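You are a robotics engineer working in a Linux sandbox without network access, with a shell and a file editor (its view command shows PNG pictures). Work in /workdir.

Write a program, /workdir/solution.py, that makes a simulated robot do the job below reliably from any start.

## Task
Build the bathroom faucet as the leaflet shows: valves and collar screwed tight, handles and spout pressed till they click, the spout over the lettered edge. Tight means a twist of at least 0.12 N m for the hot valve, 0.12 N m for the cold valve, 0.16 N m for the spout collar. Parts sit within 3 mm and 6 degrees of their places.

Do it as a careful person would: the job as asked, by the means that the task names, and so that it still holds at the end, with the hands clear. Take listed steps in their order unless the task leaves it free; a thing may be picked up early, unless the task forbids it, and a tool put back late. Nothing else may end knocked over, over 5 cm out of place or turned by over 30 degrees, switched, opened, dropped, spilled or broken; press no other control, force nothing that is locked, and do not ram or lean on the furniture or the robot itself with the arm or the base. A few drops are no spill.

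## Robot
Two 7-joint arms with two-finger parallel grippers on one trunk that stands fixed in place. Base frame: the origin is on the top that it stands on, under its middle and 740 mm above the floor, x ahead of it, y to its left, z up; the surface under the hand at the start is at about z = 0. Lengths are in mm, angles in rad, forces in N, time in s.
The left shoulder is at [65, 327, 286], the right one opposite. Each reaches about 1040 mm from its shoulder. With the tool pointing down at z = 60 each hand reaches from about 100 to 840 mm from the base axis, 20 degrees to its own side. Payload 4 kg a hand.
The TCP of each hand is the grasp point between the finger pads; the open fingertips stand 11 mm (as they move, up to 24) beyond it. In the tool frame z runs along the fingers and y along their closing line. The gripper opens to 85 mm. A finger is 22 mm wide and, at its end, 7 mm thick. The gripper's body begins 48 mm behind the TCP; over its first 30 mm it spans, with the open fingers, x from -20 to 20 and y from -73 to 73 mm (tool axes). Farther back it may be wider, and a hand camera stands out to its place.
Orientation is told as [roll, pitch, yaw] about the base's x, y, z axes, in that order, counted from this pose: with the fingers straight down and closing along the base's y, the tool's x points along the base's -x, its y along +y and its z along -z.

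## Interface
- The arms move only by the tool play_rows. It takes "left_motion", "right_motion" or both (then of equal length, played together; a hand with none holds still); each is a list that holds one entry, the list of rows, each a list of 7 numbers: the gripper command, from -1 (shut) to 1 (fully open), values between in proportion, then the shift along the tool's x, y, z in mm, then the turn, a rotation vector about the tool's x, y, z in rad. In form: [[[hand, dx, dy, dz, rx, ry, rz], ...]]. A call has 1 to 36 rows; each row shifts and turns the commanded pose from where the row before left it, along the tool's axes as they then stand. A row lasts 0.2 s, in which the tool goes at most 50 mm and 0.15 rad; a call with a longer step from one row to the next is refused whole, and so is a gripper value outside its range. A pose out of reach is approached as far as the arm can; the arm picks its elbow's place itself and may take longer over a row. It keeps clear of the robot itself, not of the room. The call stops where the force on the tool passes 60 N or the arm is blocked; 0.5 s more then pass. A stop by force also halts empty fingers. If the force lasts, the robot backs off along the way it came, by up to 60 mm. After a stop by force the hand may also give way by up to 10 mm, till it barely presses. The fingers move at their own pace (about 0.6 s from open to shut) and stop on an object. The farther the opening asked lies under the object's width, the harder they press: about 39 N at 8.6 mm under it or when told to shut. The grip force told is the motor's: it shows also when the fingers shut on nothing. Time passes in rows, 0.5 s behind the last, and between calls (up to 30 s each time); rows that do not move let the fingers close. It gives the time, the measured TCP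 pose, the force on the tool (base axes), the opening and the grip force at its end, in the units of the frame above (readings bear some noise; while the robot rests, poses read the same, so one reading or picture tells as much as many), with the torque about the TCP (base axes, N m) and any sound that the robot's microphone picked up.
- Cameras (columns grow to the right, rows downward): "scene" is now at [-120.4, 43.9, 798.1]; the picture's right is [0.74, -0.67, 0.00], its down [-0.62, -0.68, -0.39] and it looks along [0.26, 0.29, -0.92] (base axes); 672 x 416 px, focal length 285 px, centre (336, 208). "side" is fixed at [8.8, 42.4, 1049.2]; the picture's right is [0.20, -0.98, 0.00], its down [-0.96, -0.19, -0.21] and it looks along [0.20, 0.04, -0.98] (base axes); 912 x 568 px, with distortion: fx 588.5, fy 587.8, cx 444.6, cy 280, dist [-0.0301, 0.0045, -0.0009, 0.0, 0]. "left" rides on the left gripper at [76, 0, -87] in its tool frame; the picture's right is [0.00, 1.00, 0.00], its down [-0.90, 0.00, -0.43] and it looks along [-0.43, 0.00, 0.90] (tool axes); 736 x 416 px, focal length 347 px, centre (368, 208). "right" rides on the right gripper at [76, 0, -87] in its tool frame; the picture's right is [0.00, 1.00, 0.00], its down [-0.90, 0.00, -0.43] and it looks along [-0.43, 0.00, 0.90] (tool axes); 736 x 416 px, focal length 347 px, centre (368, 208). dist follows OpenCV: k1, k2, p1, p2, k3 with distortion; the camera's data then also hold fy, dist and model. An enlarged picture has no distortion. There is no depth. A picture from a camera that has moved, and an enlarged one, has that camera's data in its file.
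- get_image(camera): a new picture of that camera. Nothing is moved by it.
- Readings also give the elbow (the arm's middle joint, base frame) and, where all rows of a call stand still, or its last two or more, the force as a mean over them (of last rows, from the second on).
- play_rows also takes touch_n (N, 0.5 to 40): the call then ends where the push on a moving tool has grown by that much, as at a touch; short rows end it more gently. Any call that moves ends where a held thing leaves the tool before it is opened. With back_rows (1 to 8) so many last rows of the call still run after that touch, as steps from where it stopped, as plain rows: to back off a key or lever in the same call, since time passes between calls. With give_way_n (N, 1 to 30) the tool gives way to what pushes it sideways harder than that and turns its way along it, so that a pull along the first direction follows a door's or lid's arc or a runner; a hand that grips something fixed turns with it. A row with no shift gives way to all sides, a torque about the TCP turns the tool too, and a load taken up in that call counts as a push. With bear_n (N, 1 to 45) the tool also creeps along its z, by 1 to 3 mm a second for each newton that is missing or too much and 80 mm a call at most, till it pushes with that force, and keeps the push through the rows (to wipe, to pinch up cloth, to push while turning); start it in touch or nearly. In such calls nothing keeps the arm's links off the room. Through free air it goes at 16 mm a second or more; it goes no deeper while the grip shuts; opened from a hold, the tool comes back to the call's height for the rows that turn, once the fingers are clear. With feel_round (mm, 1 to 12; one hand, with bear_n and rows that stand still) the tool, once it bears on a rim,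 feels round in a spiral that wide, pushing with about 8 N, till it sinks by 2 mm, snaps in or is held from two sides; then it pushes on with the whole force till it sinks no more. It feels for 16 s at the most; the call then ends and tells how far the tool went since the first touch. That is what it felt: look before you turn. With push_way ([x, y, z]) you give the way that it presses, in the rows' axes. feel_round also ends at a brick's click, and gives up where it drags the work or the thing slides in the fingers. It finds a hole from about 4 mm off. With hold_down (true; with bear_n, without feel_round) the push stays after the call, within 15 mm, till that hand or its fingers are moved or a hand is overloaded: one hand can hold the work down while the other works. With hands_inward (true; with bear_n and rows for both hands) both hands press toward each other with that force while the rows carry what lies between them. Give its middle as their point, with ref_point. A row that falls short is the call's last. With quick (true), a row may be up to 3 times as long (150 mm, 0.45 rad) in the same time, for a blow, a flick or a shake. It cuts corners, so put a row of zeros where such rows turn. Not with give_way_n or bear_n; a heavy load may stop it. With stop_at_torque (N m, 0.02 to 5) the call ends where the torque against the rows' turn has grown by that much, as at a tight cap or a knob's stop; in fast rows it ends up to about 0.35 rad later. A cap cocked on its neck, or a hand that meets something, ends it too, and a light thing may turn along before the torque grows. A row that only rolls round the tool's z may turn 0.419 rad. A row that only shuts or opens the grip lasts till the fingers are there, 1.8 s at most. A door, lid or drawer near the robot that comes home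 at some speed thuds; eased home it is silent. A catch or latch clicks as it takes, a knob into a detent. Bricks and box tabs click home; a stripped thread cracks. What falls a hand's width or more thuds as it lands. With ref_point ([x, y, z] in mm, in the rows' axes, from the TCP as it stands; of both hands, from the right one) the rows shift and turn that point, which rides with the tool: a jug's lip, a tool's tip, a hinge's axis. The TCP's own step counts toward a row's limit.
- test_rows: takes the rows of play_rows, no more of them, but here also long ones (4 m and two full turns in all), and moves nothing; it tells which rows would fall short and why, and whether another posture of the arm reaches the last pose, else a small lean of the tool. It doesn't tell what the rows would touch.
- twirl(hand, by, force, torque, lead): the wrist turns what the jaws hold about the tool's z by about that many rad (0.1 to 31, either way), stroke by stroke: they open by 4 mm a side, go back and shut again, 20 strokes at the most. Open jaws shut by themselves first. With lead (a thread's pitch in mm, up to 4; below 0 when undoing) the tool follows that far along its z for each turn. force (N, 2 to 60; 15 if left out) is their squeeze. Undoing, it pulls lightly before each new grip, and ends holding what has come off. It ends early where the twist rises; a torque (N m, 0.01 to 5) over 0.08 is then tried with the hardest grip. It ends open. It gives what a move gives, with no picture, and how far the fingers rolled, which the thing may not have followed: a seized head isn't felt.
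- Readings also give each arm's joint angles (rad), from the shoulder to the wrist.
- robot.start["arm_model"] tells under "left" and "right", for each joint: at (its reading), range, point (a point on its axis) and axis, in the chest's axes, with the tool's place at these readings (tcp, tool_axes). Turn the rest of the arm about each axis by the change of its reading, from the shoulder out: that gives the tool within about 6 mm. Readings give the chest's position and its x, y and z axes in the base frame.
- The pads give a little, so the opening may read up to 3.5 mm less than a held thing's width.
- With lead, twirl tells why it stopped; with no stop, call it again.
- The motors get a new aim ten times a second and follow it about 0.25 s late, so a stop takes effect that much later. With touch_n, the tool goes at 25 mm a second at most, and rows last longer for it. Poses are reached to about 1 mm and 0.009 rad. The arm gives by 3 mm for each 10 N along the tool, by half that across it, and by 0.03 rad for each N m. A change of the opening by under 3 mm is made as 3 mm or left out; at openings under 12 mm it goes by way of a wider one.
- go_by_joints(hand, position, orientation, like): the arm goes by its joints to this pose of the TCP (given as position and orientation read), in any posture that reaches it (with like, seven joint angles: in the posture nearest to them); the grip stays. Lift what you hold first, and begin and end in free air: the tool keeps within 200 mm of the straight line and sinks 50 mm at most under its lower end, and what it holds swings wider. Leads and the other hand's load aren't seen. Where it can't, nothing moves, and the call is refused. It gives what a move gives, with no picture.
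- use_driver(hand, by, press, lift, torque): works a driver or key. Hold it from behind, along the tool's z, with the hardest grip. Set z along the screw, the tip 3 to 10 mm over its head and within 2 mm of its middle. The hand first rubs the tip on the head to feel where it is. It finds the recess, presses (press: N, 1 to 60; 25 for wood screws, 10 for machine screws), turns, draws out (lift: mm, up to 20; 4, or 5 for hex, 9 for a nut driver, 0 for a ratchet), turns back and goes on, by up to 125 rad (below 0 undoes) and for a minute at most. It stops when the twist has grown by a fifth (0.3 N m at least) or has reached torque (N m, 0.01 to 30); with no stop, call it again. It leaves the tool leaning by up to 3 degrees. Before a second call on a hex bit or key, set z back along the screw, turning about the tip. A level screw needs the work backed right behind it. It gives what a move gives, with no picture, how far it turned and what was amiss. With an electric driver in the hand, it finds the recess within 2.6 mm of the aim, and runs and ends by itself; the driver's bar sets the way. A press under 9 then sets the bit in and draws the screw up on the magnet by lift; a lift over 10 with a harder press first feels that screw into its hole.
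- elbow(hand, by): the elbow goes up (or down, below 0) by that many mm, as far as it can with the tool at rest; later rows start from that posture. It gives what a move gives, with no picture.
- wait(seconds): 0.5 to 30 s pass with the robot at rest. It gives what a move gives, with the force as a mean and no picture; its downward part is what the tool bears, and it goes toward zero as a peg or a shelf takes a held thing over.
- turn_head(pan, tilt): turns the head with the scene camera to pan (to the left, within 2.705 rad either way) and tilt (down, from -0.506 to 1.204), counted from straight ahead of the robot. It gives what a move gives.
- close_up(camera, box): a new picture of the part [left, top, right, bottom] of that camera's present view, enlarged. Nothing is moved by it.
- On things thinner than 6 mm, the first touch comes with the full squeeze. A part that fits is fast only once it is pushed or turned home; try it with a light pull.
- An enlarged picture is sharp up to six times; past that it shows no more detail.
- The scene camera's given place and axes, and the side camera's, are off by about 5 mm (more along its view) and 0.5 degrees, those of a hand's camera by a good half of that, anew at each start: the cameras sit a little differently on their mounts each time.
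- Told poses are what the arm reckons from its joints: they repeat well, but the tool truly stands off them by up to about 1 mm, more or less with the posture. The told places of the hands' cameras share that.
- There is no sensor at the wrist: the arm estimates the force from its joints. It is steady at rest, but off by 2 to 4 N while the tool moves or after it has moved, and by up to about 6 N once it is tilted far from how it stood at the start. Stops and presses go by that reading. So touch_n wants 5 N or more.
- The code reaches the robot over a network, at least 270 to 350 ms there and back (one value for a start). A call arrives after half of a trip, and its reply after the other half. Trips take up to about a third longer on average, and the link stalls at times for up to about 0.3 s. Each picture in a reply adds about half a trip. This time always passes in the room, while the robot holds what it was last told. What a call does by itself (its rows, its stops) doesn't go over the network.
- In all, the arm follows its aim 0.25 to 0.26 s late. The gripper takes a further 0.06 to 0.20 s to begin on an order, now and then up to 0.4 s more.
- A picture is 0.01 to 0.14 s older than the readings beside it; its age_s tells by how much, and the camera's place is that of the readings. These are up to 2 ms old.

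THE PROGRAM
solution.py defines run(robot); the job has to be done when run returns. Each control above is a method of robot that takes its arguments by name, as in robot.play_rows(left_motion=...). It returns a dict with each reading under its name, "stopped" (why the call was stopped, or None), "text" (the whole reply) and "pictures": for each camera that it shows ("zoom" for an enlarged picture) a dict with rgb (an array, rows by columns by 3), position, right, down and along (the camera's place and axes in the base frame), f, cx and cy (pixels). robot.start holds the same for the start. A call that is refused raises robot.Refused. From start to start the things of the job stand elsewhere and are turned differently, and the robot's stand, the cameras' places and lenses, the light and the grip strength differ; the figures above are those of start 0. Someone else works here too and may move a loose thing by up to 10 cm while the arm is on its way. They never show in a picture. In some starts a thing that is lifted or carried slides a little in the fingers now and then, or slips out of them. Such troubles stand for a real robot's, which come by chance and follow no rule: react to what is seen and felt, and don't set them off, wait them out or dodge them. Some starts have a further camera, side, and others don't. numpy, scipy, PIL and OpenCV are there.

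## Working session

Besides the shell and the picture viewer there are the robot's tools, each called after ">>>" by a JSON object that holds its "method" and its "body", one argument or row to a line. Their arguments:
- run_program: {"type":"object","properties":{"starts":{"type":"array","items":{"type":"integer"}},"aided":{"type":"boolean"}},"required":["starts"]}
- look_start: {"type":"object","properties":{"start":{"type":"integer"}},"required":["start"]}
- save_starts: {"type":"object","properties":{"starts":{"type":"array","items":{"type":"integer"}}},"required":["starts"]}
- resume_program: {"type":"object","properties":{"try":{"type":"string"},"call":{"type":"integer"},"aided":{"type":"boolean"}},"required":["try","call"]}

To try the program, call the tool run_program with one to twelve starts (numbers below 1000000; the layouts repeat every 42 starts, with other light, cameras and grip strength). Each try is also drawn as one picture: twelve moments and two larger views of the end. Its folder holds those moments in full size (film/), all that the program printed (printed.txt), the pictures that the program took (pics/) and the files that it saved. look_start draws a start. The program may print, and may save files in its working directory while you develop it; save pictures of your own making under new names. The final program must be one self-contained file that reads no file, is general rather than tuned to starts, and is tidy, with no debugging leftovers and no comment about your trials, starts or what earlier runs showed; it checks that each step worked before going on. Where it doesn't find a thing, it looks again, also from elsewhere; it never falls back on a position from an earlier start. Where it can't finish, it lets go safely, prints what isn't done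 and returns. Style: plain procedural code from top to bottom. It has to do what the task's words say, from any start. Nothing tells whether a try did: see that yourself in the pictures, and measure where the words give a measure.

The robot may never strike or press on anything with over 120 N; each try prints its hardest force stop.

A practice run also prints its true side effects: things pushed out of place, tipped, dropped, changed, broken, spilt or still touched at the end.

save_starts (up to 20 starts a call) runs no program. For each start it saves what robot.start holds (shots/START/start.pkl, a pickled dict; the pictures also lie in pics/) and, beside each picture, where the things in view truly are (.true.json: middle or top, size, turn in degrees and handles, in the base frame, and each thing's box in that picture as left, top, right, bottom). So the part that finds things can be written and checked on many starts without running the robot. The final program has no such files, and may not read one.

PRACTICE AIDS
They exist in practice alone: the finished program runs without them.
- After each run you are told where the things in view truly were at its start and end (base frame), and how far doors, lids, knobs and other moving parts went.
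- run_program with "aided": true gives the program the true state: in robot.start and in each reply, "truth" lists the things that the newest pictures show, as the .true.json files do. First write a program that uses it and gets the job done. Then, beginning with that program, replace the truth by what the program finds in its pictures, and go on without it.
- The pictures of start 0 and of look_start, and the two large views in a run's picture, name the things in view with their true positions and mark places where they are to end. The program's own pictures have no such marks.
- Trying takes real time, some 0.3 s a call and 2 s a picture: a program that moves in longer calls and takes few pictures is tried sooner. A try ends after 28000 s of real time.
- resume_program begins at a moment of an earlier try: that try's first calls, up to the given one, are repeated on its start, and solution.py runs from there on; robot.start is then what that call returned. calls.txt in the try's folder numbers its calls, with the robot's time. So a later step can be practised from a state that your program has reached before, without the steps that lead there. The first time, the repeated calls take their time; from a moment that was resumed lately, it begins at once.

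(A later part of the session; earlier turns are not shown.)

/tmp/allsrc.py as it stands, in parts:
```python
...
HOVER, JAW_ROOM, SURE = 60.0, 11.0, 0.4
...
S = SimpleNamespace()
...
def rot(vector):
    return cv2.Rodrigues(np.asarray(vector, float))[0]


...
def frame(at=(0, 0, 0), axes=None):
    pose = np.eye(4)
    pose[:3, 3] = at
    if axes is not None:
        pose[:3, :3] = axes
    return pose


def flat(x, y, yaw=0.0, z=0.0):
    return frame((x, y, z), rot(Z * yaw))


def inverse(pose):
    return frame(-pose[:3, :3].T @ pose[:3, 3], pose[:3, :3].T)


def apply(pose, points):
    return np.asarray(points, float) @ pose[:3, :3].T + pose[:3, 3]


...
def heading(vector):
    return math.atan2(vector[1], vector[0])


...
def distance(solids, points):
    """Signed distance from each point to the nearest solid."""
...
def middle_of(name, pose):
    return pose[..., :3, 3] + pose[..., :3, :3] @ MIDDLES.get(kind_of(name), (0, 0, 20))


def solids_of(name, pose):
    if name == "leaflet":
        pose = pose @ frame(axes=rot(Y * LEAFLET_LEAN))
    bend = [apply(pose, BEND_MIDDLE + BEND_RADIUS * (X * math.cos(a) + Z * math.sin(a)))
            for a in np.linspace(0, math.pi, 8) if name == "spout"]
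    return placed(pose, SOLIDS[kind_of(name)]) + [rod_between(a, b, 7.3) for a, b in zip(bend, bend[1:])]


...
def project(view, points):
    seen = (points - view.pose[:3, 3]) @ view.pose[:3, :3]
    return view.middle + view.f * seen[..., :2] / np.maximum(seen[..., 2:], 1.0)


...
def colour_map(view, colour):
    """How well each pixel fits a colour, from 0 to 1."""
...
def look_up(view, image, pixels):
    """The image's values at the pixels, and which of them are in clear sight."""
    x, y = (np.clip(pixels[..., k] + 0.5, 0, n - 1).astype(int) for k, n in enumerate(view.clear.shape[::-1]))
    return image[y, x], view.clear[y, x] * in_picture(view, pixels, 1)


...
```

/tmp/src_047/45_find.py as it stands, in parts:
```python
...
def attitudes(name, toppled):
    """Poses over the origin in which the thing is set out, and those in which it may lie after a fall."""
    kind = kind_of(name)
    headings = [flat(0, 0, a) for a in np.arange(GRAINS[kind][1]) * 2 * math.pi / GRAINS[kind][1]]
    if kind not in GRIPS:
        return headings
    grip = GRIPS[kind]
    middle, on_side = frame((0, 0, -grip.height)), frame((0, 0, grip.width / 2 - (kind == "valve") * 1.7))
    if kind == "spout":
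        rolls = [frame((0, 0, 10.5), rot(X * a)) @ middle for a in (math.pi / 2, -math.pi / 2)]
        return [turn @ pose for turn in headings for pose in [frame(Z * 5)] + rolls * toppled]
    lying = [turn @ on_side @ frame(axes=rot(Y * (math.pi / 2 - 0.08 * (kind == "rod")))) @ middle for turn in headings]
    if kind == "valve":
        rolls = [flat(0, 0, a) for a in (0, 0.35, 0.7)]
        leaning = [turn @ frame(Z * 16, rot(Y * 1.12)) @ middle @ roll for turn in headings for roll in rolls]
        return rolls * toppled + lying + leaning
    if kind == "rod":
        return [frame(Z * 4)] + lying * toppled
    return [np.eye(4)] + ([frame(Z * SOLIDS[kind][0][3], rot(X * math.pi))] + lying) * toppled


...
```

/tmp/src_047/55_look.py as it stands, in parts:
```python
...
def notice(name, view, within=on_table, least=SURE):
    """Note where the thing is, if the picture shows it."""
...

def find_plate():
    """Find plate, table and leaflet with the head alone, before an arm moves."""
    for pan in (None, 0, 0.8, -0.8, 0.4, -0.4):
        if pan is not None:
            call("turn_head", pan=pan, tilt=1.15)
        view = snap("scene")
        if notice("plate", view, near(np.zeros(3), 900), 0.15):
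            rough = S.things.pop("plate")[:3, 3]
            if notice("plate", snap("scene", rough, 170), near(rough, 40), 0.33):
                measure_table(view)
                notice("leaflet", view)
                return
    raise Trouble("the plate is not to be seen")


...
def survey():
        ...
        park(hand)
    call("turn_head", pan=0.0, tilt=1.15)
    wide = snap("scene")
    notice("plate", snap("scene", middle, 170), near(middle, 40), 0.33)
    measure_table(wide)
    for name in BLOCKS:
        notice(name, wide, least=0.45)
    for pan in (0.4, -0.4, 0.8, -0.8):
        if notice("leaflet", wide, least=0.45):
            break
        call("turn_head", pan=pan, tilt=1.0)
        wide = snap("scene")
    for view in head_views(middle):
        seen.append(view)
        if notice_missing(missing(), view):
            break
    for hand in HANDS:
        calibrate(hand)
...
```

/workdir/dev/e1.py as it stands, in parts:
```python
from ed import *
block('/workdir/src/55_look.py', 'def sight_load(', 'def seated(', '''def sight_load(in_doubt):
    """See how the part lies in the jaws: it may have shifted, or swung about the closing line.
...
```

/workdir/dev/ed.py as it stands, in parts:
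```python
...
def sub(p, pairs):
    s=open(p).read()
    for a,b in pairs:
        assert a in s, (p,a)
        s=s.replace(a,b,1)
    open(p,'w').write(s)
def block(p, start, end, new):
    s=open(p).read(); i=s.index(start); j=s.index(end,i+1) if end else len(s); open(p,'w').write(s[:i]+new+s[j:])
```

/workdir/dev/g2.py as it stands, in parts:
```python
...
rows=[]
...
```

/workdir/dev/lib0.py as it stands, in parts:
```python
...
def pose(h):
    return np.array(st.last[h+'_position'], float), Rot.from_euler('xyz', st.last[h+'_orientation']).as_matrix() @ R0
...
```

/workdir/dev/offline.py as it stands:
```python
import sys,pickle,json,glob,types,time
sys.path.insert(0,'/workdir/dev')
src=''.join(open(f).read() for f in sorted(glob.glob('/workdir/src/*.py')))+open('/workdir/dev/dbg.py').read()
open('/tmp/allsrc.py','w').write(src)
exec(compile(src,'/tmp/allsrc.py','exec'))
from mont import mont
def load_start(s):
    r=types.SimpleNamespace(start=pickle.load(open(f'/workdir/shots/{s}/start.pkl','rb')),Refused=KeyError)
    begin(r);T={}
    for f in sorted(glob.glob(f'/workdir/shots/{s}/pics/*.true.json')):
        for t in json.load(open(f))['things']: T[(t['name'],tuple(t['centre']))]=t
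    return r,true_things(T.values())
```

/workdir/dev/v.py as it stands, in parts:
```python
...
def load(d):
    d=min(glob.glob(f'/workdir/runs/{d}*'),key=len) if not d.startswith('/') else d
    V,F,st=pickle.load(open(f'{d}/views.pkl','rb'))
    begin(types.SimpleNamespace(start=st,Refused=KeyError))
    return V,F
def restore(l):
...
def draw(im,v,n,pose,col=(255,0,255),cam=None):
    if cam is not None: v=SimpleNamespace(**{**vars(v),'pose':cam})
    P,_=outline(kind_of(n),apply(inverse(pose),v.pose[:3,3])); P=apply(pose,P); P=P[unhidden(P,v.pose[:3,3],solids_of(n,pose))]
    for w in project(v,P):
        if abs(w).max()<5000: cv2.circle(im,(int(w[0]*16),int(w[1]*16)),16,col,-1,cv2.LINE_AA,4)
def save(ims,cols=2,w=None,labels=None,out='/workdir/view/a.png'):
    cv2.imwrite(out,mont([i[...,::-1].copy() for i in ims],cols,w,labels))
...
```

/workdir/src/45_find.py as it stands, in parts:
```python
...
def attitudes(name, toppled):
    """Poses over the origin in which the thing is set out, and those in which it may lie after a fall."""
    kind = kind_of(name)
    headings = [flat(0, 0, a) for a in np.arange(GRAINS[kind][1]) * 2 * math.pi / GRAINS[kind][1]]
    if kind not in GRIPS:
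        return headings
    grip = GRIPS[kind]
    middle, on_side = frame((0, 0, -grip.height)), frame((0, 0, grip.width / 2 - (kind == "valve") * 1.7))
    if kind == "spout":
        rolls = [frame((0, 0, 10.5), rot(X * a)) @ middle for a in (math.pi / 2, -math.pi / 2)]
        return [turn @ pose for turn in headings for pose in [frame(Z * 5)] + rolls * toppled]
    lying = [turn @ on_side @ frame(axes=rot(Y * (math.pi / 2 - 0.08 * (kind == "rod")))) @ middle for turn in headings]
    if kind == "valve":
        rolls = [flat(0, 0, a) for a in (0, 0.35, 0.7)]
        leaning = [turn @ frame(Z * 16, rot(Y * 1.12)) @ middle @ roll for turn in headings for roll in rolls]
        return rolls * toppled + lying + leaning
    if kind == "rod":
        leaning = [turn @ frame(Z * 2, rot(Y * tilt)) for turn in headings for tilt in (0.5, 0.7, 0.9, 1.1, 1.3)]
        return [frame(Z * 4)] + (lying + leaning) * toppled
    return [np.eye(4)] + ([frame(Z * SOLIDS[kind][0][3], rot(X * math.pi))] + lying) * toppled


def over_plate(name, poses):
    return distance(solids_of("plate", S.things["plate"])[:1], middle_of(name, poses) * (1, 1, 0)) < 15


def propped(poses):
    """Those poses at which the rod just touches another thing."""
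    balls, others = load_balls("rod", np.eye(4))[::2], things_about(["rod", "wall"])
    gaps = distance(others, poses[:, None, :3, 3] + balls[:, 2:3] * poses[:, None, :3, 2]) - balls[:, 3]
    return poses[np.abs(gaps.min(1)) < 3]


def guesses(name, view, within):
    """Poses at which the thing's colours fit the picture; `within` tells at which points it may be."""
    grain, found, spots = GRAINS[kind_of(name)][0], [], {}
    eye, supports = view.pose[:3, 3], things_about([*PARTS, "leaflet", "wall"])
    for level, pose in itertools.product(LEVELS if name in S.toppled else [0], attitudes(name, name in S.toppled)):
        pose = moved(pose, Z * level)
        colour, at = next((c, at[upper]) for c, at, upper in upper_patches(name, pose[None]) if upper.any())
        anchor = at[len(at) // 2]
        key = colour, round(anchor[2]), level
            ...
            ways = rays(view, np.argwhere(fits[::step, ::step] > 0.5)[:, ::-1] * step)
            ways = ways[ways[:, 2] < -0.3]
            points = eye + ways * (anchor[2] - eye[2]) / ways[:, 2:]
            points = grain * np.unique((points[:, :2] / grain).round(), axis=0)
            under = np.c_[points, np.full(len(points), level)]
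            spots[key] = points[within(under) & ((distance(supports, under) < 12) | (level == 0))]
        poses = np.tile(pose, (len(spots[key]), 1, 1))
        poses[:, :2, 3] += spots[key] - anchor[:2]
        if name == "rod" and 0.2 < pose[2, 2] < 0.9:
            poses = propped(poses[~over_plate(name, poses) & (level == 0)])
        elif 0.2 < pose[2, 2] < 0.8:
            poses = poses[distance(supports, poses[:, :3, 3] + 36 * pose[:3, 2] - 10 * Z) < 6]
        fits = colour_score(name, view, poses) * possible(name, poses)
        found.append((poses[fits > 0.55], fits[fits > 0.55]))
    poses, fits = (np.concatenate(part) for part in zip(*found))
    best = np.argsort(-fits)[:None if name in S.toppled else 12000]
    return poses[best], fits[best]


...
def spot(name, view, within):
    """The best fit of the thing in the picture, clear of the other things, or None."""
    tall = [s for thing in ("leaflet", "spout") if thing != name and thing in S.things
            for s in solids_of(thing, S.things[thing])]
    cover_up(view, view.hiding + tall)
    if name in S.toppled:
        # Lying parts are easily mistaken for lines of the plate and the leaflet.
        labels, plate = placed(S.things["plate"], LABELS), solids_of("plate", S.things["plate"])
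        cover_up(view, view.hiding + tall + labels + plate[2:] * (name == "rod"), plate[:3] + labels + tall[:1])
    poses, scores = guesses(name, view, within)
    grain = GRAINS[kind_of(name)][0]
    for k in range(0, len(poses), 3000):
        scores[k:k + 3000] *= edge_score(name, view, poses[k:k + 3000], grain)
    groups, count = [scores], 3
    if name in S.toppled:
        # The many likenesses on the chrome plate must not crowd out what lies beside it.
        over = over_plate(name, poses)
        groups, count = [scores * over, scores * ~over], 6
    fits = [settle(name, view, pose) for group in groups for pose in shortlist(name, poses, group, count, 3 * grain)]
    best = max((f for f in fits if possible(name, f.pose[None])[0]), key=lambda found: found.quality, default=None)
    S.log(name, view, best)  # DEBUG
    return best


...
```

```bash
cd /workdir; for s in 260 263 266 272 275 278 281; do echo "== $s"; awk '/DROP rod/{p=1} p' runs/048_start$s/say.txt | grep "DROP\|TROUBLE\|drag\|TRUTH plug\|cpu" | grep -v "slipped out" | cut -c1-90 | awk '{printf "%s; ", $0}' | cut -c1-900; echo; done; echo "== 269"; awk '/DROP rod/{p=1} p' runs/048_start269/say.txt | grep -v "view\|note\|found\|track" | cut -c1-130 | head -70
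```

```text
== 260
935 DROP rod [407.2  79.2 187.9]; 940 TRUTH plug rod [426.0, 78.0, 6.0] -95.00 85; 1010 TRUTH plug rod [276.0, -47.0, 6.0] 70.00 85; 1029 DROP rod [236.7 -30.8 235.1]; 1034 TRUTH plug rod [148.0, 7.0, 6.0] 70.00 85; 1098   drag left [-31.82 -31.82   0.  ] 0.60 0; 1255   drag right [-11.65  43.47   0.  ] 0.60 0; 1359 TRUTH plug rod [340.0, 229.0, 74.0] -145.00 0; 1388 DROP spout [340.8 177.4 210.5]; 1539 cpu 326.17; 

== 263
1001 DROP rod [259.  -41.3 187.3]; 1006 TRUTH plug rod [208.0, 16.0, 23.0] -98.00 85; 1147   drag right [-31.82  31.82   0.  ] 0 0; 1174   drag right [ 38.97 -22.5    0.  ] 0.60 0; 1190   drag right [-31.82  31.82   0.  ] 0 0; 1230 TRUTH plug rod [188.0, 8.0, 22.0] -99.00 116; 1230   drag right [-11.65  43.47   0.  ] 0 0; 1548 TRUTH plug rod [393.0, -102.0, 6.0] 154.00 85; 1563 DROP rod [399.4 -47.8  83.9]; 1572 TRUTH plug rod [377.0, -112.0, 6.0] 161.00 85; 1625 TRUTH plug rod [290.0, 130.0, 74.0] -151.00 0; 1654 DROP spout [224.4 -12.1 210.5]; 1806 cpu 485.68; 

== 266
984 DROP rod [ 340.3 -185.2  158.6]; 989 TRUTH plug rod [431.0, -240.0, 6.0] -52.00 85; 1054 TROUBLE rod the right arm was stopped: stopped (right hand): the held thing left the ; 1057 TRUTH plug rod [414.0, -332.0, 6.0] -85.00 85; 1127 TRUTH plug rod [340.0, -20.0, 74.0] 126.00 0; 1158 DROP spout [ 300.5 -148.1  217.3]; 1414 cpu 211.88; 

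== 272
932 DROP rod [303.1 -64.7 133.3]; 938 TRUTH plug rod [281.0, -199.0, 6.0] -23.00 85; 974 DROP rod [ 281.9 -106.4  115.7]; 979 TRUTH plug rod [292.0, -357.0, 6.0] 113.00 85; 1008 TRUTH plug rod [290.0, -359.0, 6.0] -147.00 85; 1082   drag right [-31.82  31.82   0.  ] 0.30 0; 1395 TRUTH plug rod [340.0, 180.0, 74.0] -130.00 0; 1421 DROP spout [297.5  26.4 180.2]; 1746 TROUBLE spout the spout is not to be found; 1902 cpu 593.08; 

== 275
1018 DROP rod [336.5   1.3 142. ]; 1023 TRUTH plug rod [477.0, 131.0, 6.0] -51.00 85; 1072 DROP rod [446.9 126.9  75.4]; 1078 TRUTH plug rod [488.0, 170.0, 6.0] -48.00 85; 1134 TRUTH plug rod [340.0, 280.0, 74.0] -105.00 0; 1166 DROP spout [331.3 120.2 213.9]; 1252 TROUBLE spout the jaws missed the spout; 1404 cpu 160.44; 

== 278
952 DROP rod [ 402.6 -182.8  189.3]; 957 TRUTH plug rod [481.0, -461.0, 6.0] -174.00 85; 1137 TRUTH plug rod [484.0, -460.0, 6.0] -174.00 85; 1164 TRUTH plug rod [488.0, -457.0, 6.0] -174.00 85; 1194 DROP rod [ 522.3 -406.9   86.7]; 1199 TRUTH plug rod [514.0, -318.0, 6.0] 176.00 85; 1247 TRUTH plug rod [340.0, 80.0, 74.0] -117.00 0; 1289 DROP spout [405.2 -43.4 210.1]; 1376 cpu 247.22; 

== 281
940 DROP rod [ 375.7 -311.8  162.1]; 945 TRUTH plug rod [262.0, -304.0, 6.0] 108.00 85; 945   drag left [45.  0.  0.] 0 5; 1143 TRUTH plug rod [483.0, 165.0, 6.0] -59.00 85; 1163 DROP rod [ 419.8 -105.2   92.7]; 1168 TRUTH plug rod [389.0, -48.0, 6.0] -177.00 85; 1206   drag right [-38.97  22.5    0.  ] 0 0; 1766 TROUBLE rod the jaws missed the rod; 1816 TROUBLE rod the jaws missed the rod; 1875   drag left [38.97 22.5   0.  ] 0 0; 1906   drag left [ 43.47 -11.65   0.  ] 0 0; 1948 TRUTH plug rod [416.0, -56.0, 6.0] 9.00 85; 2003 TRUTH plug rod [340.0, -20.0, 74.0] -64.00 0; 2028 DROP spout [ 367.7 -180.1  191.5]; 2230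 cpu 752.17; 

== 269
967 DROP rod [316.4 -38.2 189.9]
969 TROUBLE rod the rod has slipped out
972 TRUTH plug rod [362.0, -63.0, 6.0] 163.00 85
972 TRUTH faucet spout [254.0, -42.0, 80.0] -84.00 2
972 rod [354.7 -98.9   2.4] z[169. 982.  80.] y1.40 ('right', 0.79, True)
991 rod [366.5 -31.3   2.6] z[-152. -985.   80.] y-1.72 None
991   drag left [ 31.82 -31.82   0.  ] 0 0
1033 TRUTH plug rod [373.0, -72.0, 6.0] 168.00 85
1033 rod [ 359.4 -117.3    1.5] z[276. 958.  80.] y1.29 ('right', 0.79, True)
1053   seen [ 363.3 -108.     1.3] z[267. 960.  80.] y1.30 off [10.04  0.01]
1073 DROP rod [323.9  51.7 135. ]
1076 TROUBLE rod the rod has slipped out
1080 TRUTH plug rod [272.0, 28.0, 24.0] -80.00 85
1080 rod [464.2 142.2   3. ] z[-174. -764.  622.] y-1.80 ('left', 0, True)
1137   seen [470.9 152.4   2. ] z[ -44. -782.  622.] y-1.63 off [18.21  0.17]
1153 TROUBLE rod the jaws missed the rod
1158 rod [459.2 286.4   1.1] z[ 24. -39. 999.] y0.00 ('left', 0, True)
1177 rod [466.9 297.    2.7] z[ -54. -781.  622.] y-1.64 ('left', 0, True)
1188 rod [458.6 281.    3.9] z[   0.    0. 1000.] y0.00 ('left', 0, True)
1198 rod [466.4 288.5   2.5] z[-150. -455.  878.] y-1.89 ('left', 0, True)
1216 rod [464.1 305.9   2.1] z[ 120. -362.  924.] y-1.40 ('left', 0, True)
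1228 rod [459.7 257.3   5. ] z[ 21. 129. 991.] y-0.00 ('left', 0, True)
1236   seen [460.7 259.5   5. ] z[-106.   81.  991.] y0.00 off [7.61 0.  ]
1252 TROUBLE rod the jaws missed the rod
1387 rod [231.8  19.8  31.1] z[979. 189. -80.] y-2.74 None
1387   drag left [45.  0.  0.] 0.30 0
1482 TRUTH plug rod [256.0, 24.0, 24.0] -78.00 85
1482 rod [222.3  14.   20.1] z[973. 217.  80.] y0.22 None
1482   drag left [43.47 11.65  0.  ] 0.30 0
1501 rod [220.1  16.4  21.8] z[971. 227.  80.] y0.23 None
1501   drag right [ 43.47 -11.65   0.  ] 0.60 0
1542 TRUTH plug rod [253.0, 22.0, 24.0] -76.00 85
1542 rod [298.8  70.4  22. ] z[ 216. -973.   80.] y-1.35 None
1542   drag right [43.47 11.65  0.  ] 0.30 0
1553 rod [291.1  85.7  20.5] z[  49. -996.   80.] y-1.52 None
1553   drag right [38.97 22.5   0.  ] 0 0
1585 TRUTH plug rod [252.0, 6.0, 22.0] -44.00 81
1585 rod [472.3 121.3   1.6] z[-667.  410.  622.] y2.59 ('left', 0, True)
1611 rod [472.8 179.7  -0.8] z[-468.  246.  849.] y-2.74 ('left', 0, True)
1626 rod [472.   91.7   2.2] z[129. 882. 454.] y1.43 None
1626   drag left [-31.82 -31.82   0.  ] 0 0
1820 rod [216.  -20.   38.8] z[743. 665.  80.] y0.73 None
1820   drag left [38.97 22.5   0.  ] 0.60 0
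1843 rod [225.2 -19.3  21.4] z[721. 688.  80.] y0.76 None
1843   drag left [31.82 31.82  0.  ] 0.60 5
1862 rod [305.1  72.6  38.4] z[ 109. -991.   80.] y-1.46 None
1862   drag left [38.97 22.5   0.  ] 0 0
1883 rod [226.5 -21.1  21.1] z[696. 714.  80.] y0.80 None
1883   drag left [31.82 31.82  0.  ] 0.60 5
1895 rod [304.1  72.3  37.9] z[ 112. -990.   80.] y-1.46 None
1895   drag right [31.82 31.82  0.  ] 0 0
1916 rod [225.6 -20.1  14.5] z[713. 684. 153.] y1.70 None
1916   drag left [31.82 31.82  0.  ] 0.60 5
1935 rod [305.4  72.5  38.3] z[  84. -993.   80.] y-1.49 None
1935   drag left [22.5  38.97  0.  ] 0 0
1960 rod [226.1 -18.2  16.1] z[710. 683. 171.] y0.54 None
1960   drag left [38.97 22.5   0.  ] 0.60 5
1976 rod [304.1  72.4  37.9] z[ 112. -991.   80.] y-1.46 None
1976   drag left [31.82 31.82  0.  ] 0 0
1988 rod [234.7 -10.6  20.2] z[713. 697.  80.] y0.77 None
1988   drag right [43.47 11.65  0.  ] 0.60 5
2009 rod [227.3 -21.5  21.1] z[688. 721.  80.] y0.81 None
2009   drag right [31.82 31.82  0.  ] 0.60 5
2040 cpu 671.77
```

```bash
cd /workdir/dev; cat > x7.py <<'E'
from v import *
tot=[]
for s in (260,263,266,269,272,275,278,281):
    V,F=load(f'048_start{s}'); true=None; rows=[]
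    for k,l in enumerate(V):
        for t in l['truth'] or ():
            if t['name']=='plug rod': true=np.array(t['centre'])
        for f in F:
            if f['n']==k and f['name']=='rod' and 'rod' in l['toppled'] and not l['held'] and f.get('quality',0)>.4 and true is not None and 'mount' in f:
                e=np.linalg.norm(apply(f['pose'],36.5*Z)-true); z=f['pose'][2,2]
                lf=distance(solids_of('leaflet',l['things']['leaflet']),apply(f['pose'],[0*Z,64*Z])).min()
                pl=inverse(l['things']['plate'])@f['pose']; over=abs(pl[0,3])<75 and abs(pl[1,3])<140
                rows.append((s,k,f['quality'],e,z,lf,over))
    tot+=rows
for lab,sel in (('true',lambda r:r[3]<14),('false',lambda r:r[3]>=14)):
    R=[r for r in tot if sel(r)]
    print(lab,len(R))
    for nm,c in (('upright',lambda r:r[4]>.9),('leaning',lambda r:.3<r[4]<=.9),('lying',lambda r:r[4]<=.3)):
        for w,d in (('leaflet',lambda r:r[5]<25),('plate',lambda r:r[5]>=25 and r[6]),('else',lambda r:r[5]>=25 and not r[6])):
            Q=[r for r in R if c(r) and d(r)]
            if Q: print('  ',nm,w,len(Q),'q',np.percentile([r[2] for r in Q],[0,50,100]).round(2),[(r[0],r[1]) for r in Q][::max(1,len(Q)//6)] if lab=='false' else '')
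pickle.dump(tot,open('/tmp/tot.pkl','wb'))
V,F=load('048_start269'); ims=[];L=[]
for r in [r for r in tot if r[0]==269 and r[3]>=14][::3][:9]:
    v=restore(V[r[1]]); im=v.rgb.copy()
    for f in F:
        if f['n']==r[1] and f['name']=='rod' and f.get('quality',0)>.4: draw(im,v,'rod',f['pose'],cam=f['cam'])
    ims.append(im); L.append(f'{r[1]} q{r[2]:.2f}')
save(ims,3,520,L)
E
python3 x7.py
```

```text
true 78
   upright plate 21 q [0.6  0.68 0.74] 
   lying plate 9 q [0.41 0.56 0.71] 
   lying else 48 q [0.4  0.56 0.8 ] 
false 50
   upright leaflet 7 q [0.44 0.49 0.51] [(269, 79), (269, 83), (269, 87), (269, 89), (269, 91), (281, 82), (281, 83)]
   upright else 10 q [0.4  0.43 0.53] [(260, 81), (260, 84), (260, 93), (263, 96), (272, 83), (272, 86), (272, 87), (272, 95), (281, 121), (281, 125)]
   leaning leaflet 6 q [0.42 0.45 0.48] [(269, 76), (269, 78), (269, 81), (269, 85), (269, 119), (269, 123)]
   leaning plate 1 q [0.47 0.47 0.47] [(263, 93)]
   leaning else 18 q [0.4  0.44 0.51] [(260, 78), (260, 90), (263, 86), (269, 134), (281, 90), (281, 93)]
   lying plate 7 q [0.4  0.43 0.46] [(269, 114), (269, 140), (269, 144), (269, 148), (269, 152), (269, 158), (281, 68)]
   lying else 1 q [0.5 0.5 0.5] [(269, 136)]
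```

View /workdir/view/a.png

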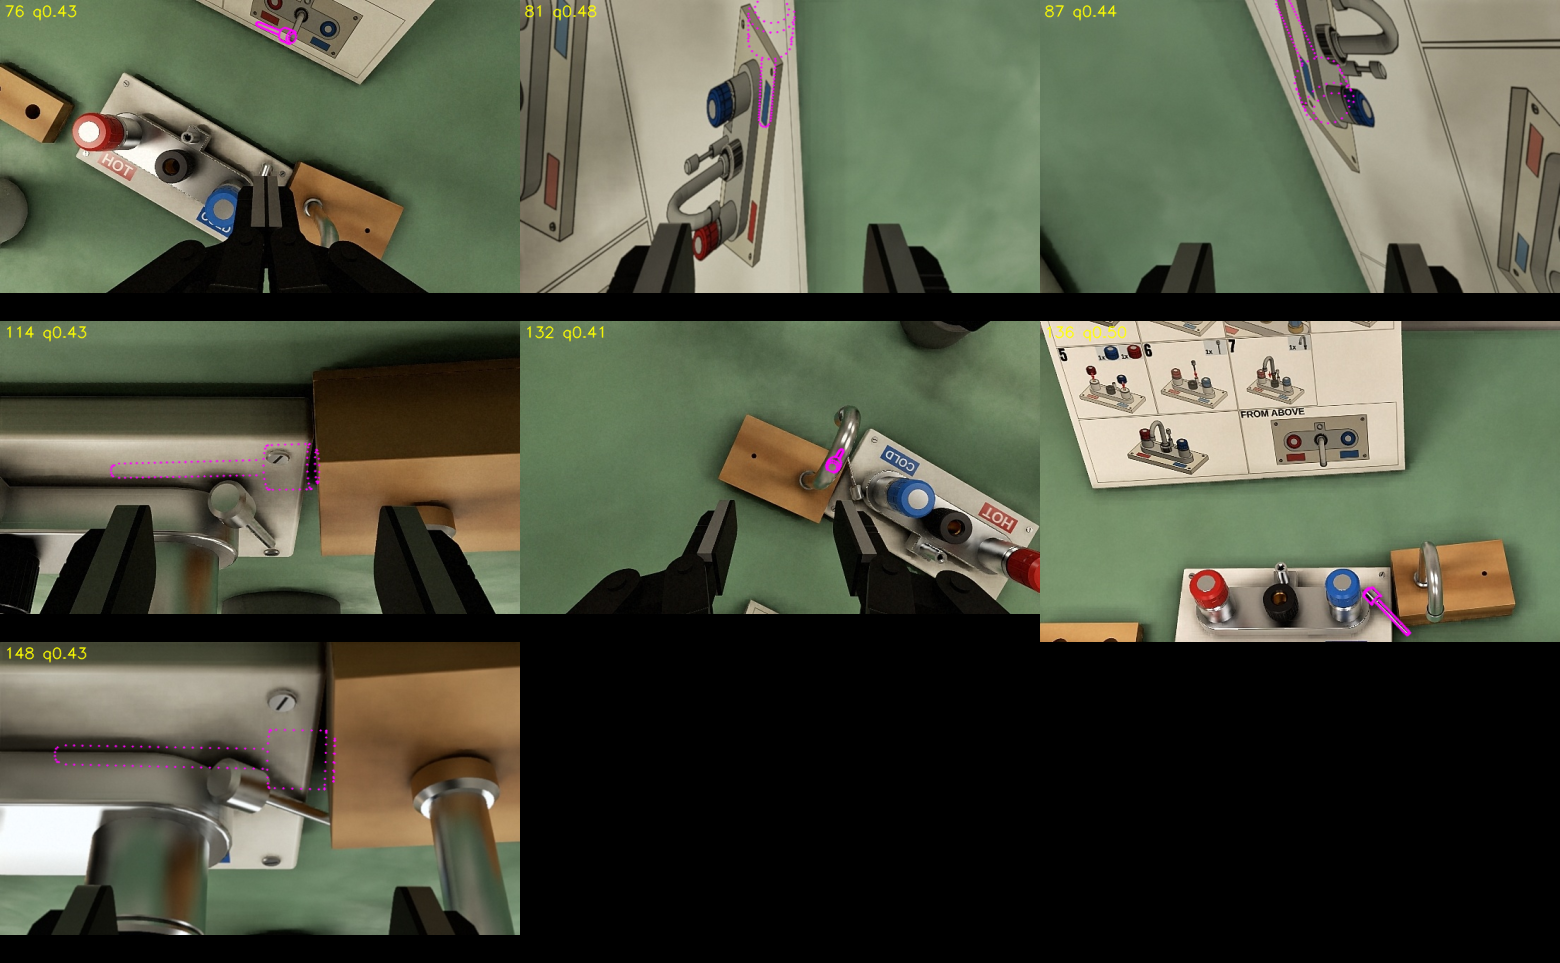

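```bash
cd /workdir/dev; cat > x8.py <<'E'
from v import *
TR={260:(630,235,-90),263:(584,170,-84),266:(625,26,-78),269:(548,195,-87),272:(645,140,-88),275:(634,189,-88),278:(640,133,-88),281:(665,-9,-89)}
ims=[];L=[]
for s,(x,y,a) in TR.items():
    V,F=load(f'048_start{s}'); est=V[-1]['things']['leaflet']
    true=flat(x,y,math.radians(a)+math.pi/2)@frame((-96,0,0)); d=inverse(true)@est
    print(s,'error',d[:3,3].round(),round(heading(d[:3,0]),3),[(f['n'],round(f['quality'],2)) for f in F if f['name']=='leaflet'])
    if s in (269,281):
        for f in [f for f in F if f['name']=='leaflet'][-2:]:
            v=restore(V[f['n']]); im=v.rgb.copy(); draw(im,v,'leaflet',f['pose'],cam=f['cam']); draw(im,v,'leaflet',true,(255,255,0),cam=f['cam']); ims.append(im); L.append(f"{s} {f['n']}")
save(ims,2,None,L)
tot=pickle.load(open('/tmp/tot.pkl','rb'))
for s in (260,263,272,281):
    V,F=load(f'048_start{s}')
    for r in tot:
        if r[0]==s and r[3]>=14 and r[4]>.9 and r[5]>=25:
            f=[f for f in F if f['n']==r[1] and f['name']=='rod' and f.get('quality',0)>.4][0]
            print(s,r[1],round(r[2],2),'in block',apply(inverse(V[r[1]]['things']['spout block']),f['pose'][:3,3]).round(),'to spout',apply(inverse(V[r[1]]['things']['spout']),f['pose'][:3,3]).round())
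E
python3 x8.py
```

```text
260 error [3. 2. 0.] -0.027 [(0, np.float64(0.71)), (2, np.float64(0.66))]
263 error [14. -0.  1.] -0.004 [(0, np.float64(0.7)), (2, np.float64(0.71))]
266 error [3. 2. 1.] -0.001 [(0, np.float64(0.81)), (2, np.float64(0.77))]
269 error [22. -2.  1.] -0.012 [(0, np.float64(0.73)), (2, np.float64(0.66))]
272 error [ 3. -0. -1.] 0.002 [(0, np.float64(0.55)), (2, np.float64(0.87))]
275 error [4. 0. 0.] 0.013 [(0, np.float64(0.6)), (2, np.float64(0.72))]
278 error [ 2. -1.  1.] 0.001 [(0, np.float64(0.84)), (2, np.float64(0.72))]
281 error [10. -2.  1.] 0.012 [(0, np.float64(0.74)), (2, np.float64(0.65))]
260 81 0.45 in block [-52.  29.  -3.] to spout [50. 10. -7.]
260 84 0.42 in block [ 50. -35.   6.] to spout [47.  4.  1.]
260 93 0.46 in block [-64.  26.  -2.] to spout [62. 10. -6.]
263 96 0.4 in block [-14. 114.   3.] to spout [ 12. -77.  -2.]
272 83 0.41 in block [ 53. -74.  -2.] to spout [ 53. -40.  -6.]
272 86 0.49 in block [-56.  15.   4.] to spout [53. 20. -1.]
272 87 0.43 in block [ 55. -14.  -3.] to spout [52. 21. -8.]
272 95 0.42 in block [ -0. -31.   4.] to spout [-3.  4. -1.]
281 121 0.53 in block [-17. 196.   2.] to spout [  19. -161.   -4.]
281 125 0.44 in block [-24. 217.   1.] to spout [  27. -182.   -5.]
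```

View /workdir/view/a.png

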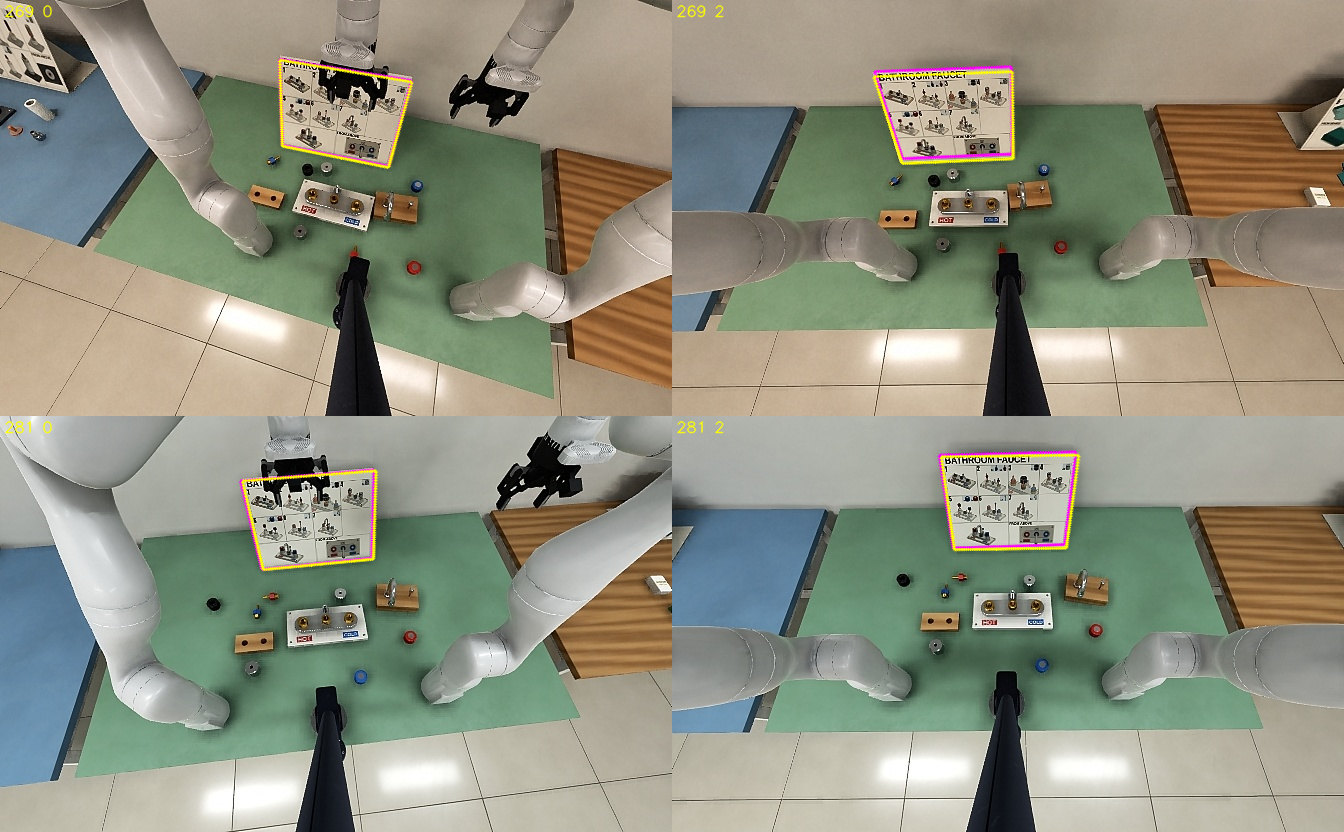

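```bash
cd /workdir; ls shots | wc -l; cd dev; python3 - <<'E'
from ed import *
sub('src/55_look.py',[('''def find_plate():
''','''def notice_leaflet(view, least):
    """Note where the leaflet is; its foot is put where the table's green ends, as its printed frame misleads."""
    if not notice("leaflet", view, least=least):
        return False
    steps = np.arange(-45, 10, 1.5)
    points = apply(S.things["leaflet"], [[(x, y, 0) for y in range(-190, 191, 20)] for x in steps])
    green, seen = look_up(view, colour_map(view, "table"), project(view, points))
    bare = steps[(green * seen).sum(1) > 0.5 * seen.sum(1)]
    S.things["leaflet"] = S.things["leaflet"] @ frame(X * (min(bare.max(), 0) if len(bare) else 0))
    return True


def find_plate():
'''),('''                notice("leaflet", view)
''','''                notice_leaflet(view, SURE)
'''),('''        if notice("leaflet", wide, least=0.45):
''','''        if notice_leaflet(wide, 0.45):
''')])
E
cat > x9.py <<'E'
from v import *
import multiprocessing as mp
def job(d):
    s=int(d.split('start')[1])
    try:
        _,T=load_start(s%42); V,F=load(d)
    except Exception as e: return None
    fs=[f for f in F if f['name']=='leaflet' and f['quality']>.45]
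    if not fs or 'leaflet' not in T or 'head_error' not in V[-1]: return None
    f=fs[-1]; v=restore(V[f['n']]); H=V[-1]['head_error']
    if not notice_leaflet(v,.45): return s,'not found'
    e0=inverse(T['leaflet'])@H@f['pose']; e1=inverse(T['leaflet'])@H@S.things['leaflet']
    return s,round(e0[0,3]),round(e1[0,3]),round(e1[1,3]),round(heading(e1[:3,0]),2)
if __name__=='__main__':
    D=[d for r in ('026','027','028','037','043','048') for d in sorted(glob.glob(f'/workdir/runs/{r}_start*'))]
    with mp.Pool(2) as p: R=[r for r in p.map(job,D) if r]
    print(R)
    A=np.array([r[1:] for r in R if len(r)>2],float); print(len(A),'old',np.percentile(A[:,0],[0,10,50,90,100]),'new',np.percentile(A[:,1],[0,10,50,90,100]))
E
OMP_NUM_THREADS=1 python3 x9.py
```

```text
44
[(1, 19, 1, -5, 0.03), (10, 10, -2, -3, -0.0), (16, 4, 3, 0, -0.0), (3, 21, 3, -6, -0.01), (35, 1, -2, 1, -0.0), (4, 12, -3, -5, -0.01), (41, 17, 0, -5, -0.01), (7, 24, 5, -1, -0.01), (48, 7, 0, 0, -0.0), (50, 16, 3, -1, -0.01), (55, 13, 1, 0, -0.0), (56, 2, 1, 0, -0.01), (57, 21, 5, -1, 0.01), (59, 13, 0, 1, -0.0), (61, 27, 5, 0, -0.01), (62, 22, 6, -4, 0.02), (64, 11, 1, -1, 0.0), (65, 23, 2, -7, 0.01), (66, 16, 5, -3, 0.01), (67, 1, -1, 2, -0.01), (68, 21, 3, -2, 0.01), (69, 13, 0, -1, 0.01), (70, 3, 3, -5, 0.01), (71, 25, 4, -10, 0.05), (73, 3, 0, -1, 0.01), (74, 22, 4, 7, -0.02), (76, 3, -2, 0, -0.02), (78, 14, 3, 2, 0.0), (42, 19, 4, 2, -0.01), (43, 9, -2, 4, -0.01), (45, 17, -1, -6, 0.0), (53, 3, 3, -6, 0.04), (168, 10, 0, 3, -0.01), (170, 19, 4, -2, 0.0), (177, 16, 2, 0, 0.01), (186, 13, -1, 0, 0.0), (260, 3, -1, 2, -0.03), (263, 15, 0, 1, -0.0), (266, 3, 0, 1, -0.0), (269, 22, 1, -2, -0.01), (272, 3, 3, 0, 0.0), (275, 4, 4, 0, 0.01), (278, 2, 0, -1, -0.0), (281, 10, 2, 0, -0.0)]
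44 old [ 1.  3. 13. 22. 27.] new [-3.  -1.7  1.   4.7  6. ]
```

```bash
cd /workdir; cd dev; python3 - <<'E'
from ed import *
sub('src/45_find.py',[('''        leaning = [turn @ frame(Z * 2, rot(Y * tilt)) for turn in headings for tilt in (0.5, 0.7, 0.9, 1.1, 1.3)]
        return [frame(Z * 4)] + (lying + leaning) * toppled
''','''        return [frame(Z * 4)] + lying * toppled
'''),('''        if name == "rod" and 0.2 < pose[2, 2] < 0.9:
            poses = propped(poses[~over_plate(name, poses) & (level == 0)])
        elif 0.2 < pose[2, 2] < 0.8:
''','''        if 0.2 < pose[2, 2] < 0.8:
'''),('''        over = over_plate(name, poses)
''','''        over = distance(plate[:1], middle_of(name, poses) * (1, 1, 0)) < 15
''')])
block('src/45_find.py','def over_plate(','def guesses(','')
E
diff /tmp/src_047/45_find.py ../src/45_find.py
cat > x10.py <<'E'
import sys
from v import *
import multiprocessing as mp
old=len(sys.argv)>1 and sys.argv[1]=='old'
if old:
    import v as vv, offline
    for m in (offline,): exec(open('/tmp/src_047/45_find.py').read(), m.__dict__)
    spot=offline.spot
TR={260:(630,235,-90),263:(584,170,-84),266:(625,26,-78),269:(548,195,-87),272:(645,140,-88),275:(634,189,-88),278:(640,133,-88),281:(665,-9,-89)}
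def job(s):
    V,F=load(f'048_start{s}'); true=None; rows=[]
    x,y,a=TR[s]; leaf=flat(x,y,math.radians(a)+math.pi/2)@frame((-94,0,0))
    ks=[]
    for k,l in enumerate(V):
        for t in l['truth'] or ():
            if t['name']=='plug rod': true=np.array(t['centre'])
        if 'rod' in l['toppled'] and not l['held'] and 'rod' not in l['done'] and true is not None and true[2]<60: ks.append((k,true))
    for k,true in ks[::max(1,len(ks)//24)]:
        v=restore(V[k]); S.things.pop('rod',None); S.things['leaflet']=leaf
        t=time.process_time(); f=spot('rod',v,on_table); t=time.process_time()-t
        if f: rows.append((s,k,f.quality,np.linalg.norm(apply(f.pose,36.5*Z)-true),f.pose[2,2],t,f.pose))
    return rows
if __name__=='__main__':
    with mp.Pool(2) as p: R=sum(p.map(job,list(TR),1),[])
    pickle.dump(R,open('/tmp/x10_%s.pkl'%('old' if old else 'new'),'wb'))
    print('old' if old else 'new',len(R),'time',round(np.mean([r[5] for r in R]),1))
    print(' true>.4',sum(r[2]>.4 and r[3]<14 for r in R),'false>.4',[(r[0],r[1],round(float(r[2]),2),round(float(r[4]),1)) for r in R if r[2]>.4 and r[3]>=14])
E
OMP_NUM_THREADS=1 timeout 560 python3 x10.py
```

```text
159c159
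<     best = np.argsort(-fits)[:12000]
---
>     best = np.argsort(-fits)[:None if name in S.toppled else 12000]
213c213
<     A stout part needs edges on all sides, and a lying rod the same ground on both."""
---
>     A stout part needs edges on all sides, and a lying rod the same ground on both and its knob in sight."""
227c227,228
<         found.quality *= ramp(abs(one - two), 0.7, 0.3)
---
>         knob = look_up(view, ground, project(view, apply(found.pose, line(Z * 50, Z * 73)[0])))[1].mean()
>         found.quality *= ramp(abs(one - two), 0.7, 0.3) * ramp(knob, 0.3, 0.7)
271,272c272,273
<         labels, slabs = (placed(S.things["plate"], solids) for solids in (LABELS, SOLIDS["plate"][:3]))
<         cover_up(view, view.hiding + tall + labels, slabs + labels + tall[:1])
---
>         labels, plate = placed(S.things["plate"], LABELS), solids_of("plate", S.things["plate"])
>         cover_up(view, view.hiding + tall + labels + plate[2:] * (name == "rod"), plate[:3] + labels + tall[:1])
280c281
<         over = distance(slabs, middle_of(name, poses) * (1, 1, 0)) < 15
---
>         over = distance(plate[:1], middle_of(name, poses) * (1, 1, 0)) < 15
302a304,305
>     if name in S.toppled:
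>         free &= (distance(things_about([*PARTS, "wall"]), core) > 0) | (poses[:, 2, 2] > 0.9)
new 182 time 2.6
 true>.4 64 false>.4 [(260, 75, 0.54, 1.0), (260, 81, 0.41, 1.0), (263, 96, 0.46, 1.0), (263, 103, 0.49, 1.0), (269, 114, 0.42, 0.1), (269, 144, 0.45, 0.1), (269, 147, 0.44, 0.1)]
```

```bash
cd /workdir/dev; OMP_NUM_THREADS=1 timeout 570 python3 x10.py old
```

```text
old 184 time 2.2
 true>.4 71 false>.4 [(260, 75, 0.54, 1.0), (260, 81, 0.41, 1.0), (263, 76, 0.44, 0.1), (263, 93, 0.49, 0.9), (263, 96, 0.49, 1.0), (269, 75, 0.4, 0.2), (269, 105, 0.45, 0.1), (269, 111, 0.4, 0.1), (269, 117, 0.43, 0.1), (269, 135, 0.41, 0.1), (269, 144, 0.45, 0.1), (269, 147, 0.43, 0.1), (269, 153, 0.42, 0.1), (269, 156, 0.41, 0.1), (275, 80, 0.56, 1.0), (278, 70, 0.42, -0.2), (281, 83, 0.42, 0.2), (281, 115, 0.42, -0.3), (281, 121, 0.49, 1.0)]
```

```bash
cd /workdir/dev; cat > x11.py <<'E'
from v import *
O={(r[0],r[1]):r for r in pickle.load(open('/tmp/x10_old.pkl','rb'))}; N={(r[0],r[1]):r for r in pickle.load(open('/tmp/x10_new.pkl','rb'))}
ok=lambda r: r is not None and r[2]>.4 and r[3]<14
ims=[];L=[]
for k in O:
    if ok(O[k])!=ok(N.get(k)):
        n=N.get(k); print(k,'old %.2f e%.0f'%O[k][2:4],'new',n and '%.2f e%.0f'%n[2:4])
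        if ok(O[k]):
            V,F=load(f'048_start{k[0]}'); v=restore(V[k[1]]); im=v.rgb.copy(); draw(im,v,'rod',O[k][6]); ims.append(im); L.append(str(k))
save(ims[:12],3,520,L[:12])
E
python3 x11.py
```

```text
(263, 67) old 0.49 e3 new 0.29 e53
(263, 69) old 0.55 e3 new 0.15 e66
(263, 71) old 0.55 e3 new 0.29 e29
(263, 72) old 0.47 e1 new 0.33 e68
(263, 73) old 0.45 e10 new 0.29 e3
(263, 74) old 0.60 e3 new 0.30 e53
(263, 75) old 0.54 e2 new 0.35 e4
(263, 76) old 0.44 e42 new 0.61 e2
(263, 79) old 0.55 e2 new 0.25 e3
(263, 80) old 0.47 e2 new 0.40 e1
(263, 103) old 0.49 e2 new 0.49 e44
(266, 64) old 0.52 e2 new 0.35 e198
(269, 72) old 0.53 e1 new 0.37 e11
(269, 105) old 0.45 e43 new 0.50 e5
(269, 114) old 0.65 e1 new 0.42 e82
(275, 80) old 0.56 e48 new 0.56 e2
(278, 70) old 0.42 e600 new 0.52 e2
(281, 115) old 0.42 e92 new 0.51 e2
(281, 121) old 0.49 e40 new 0.57 e2
```

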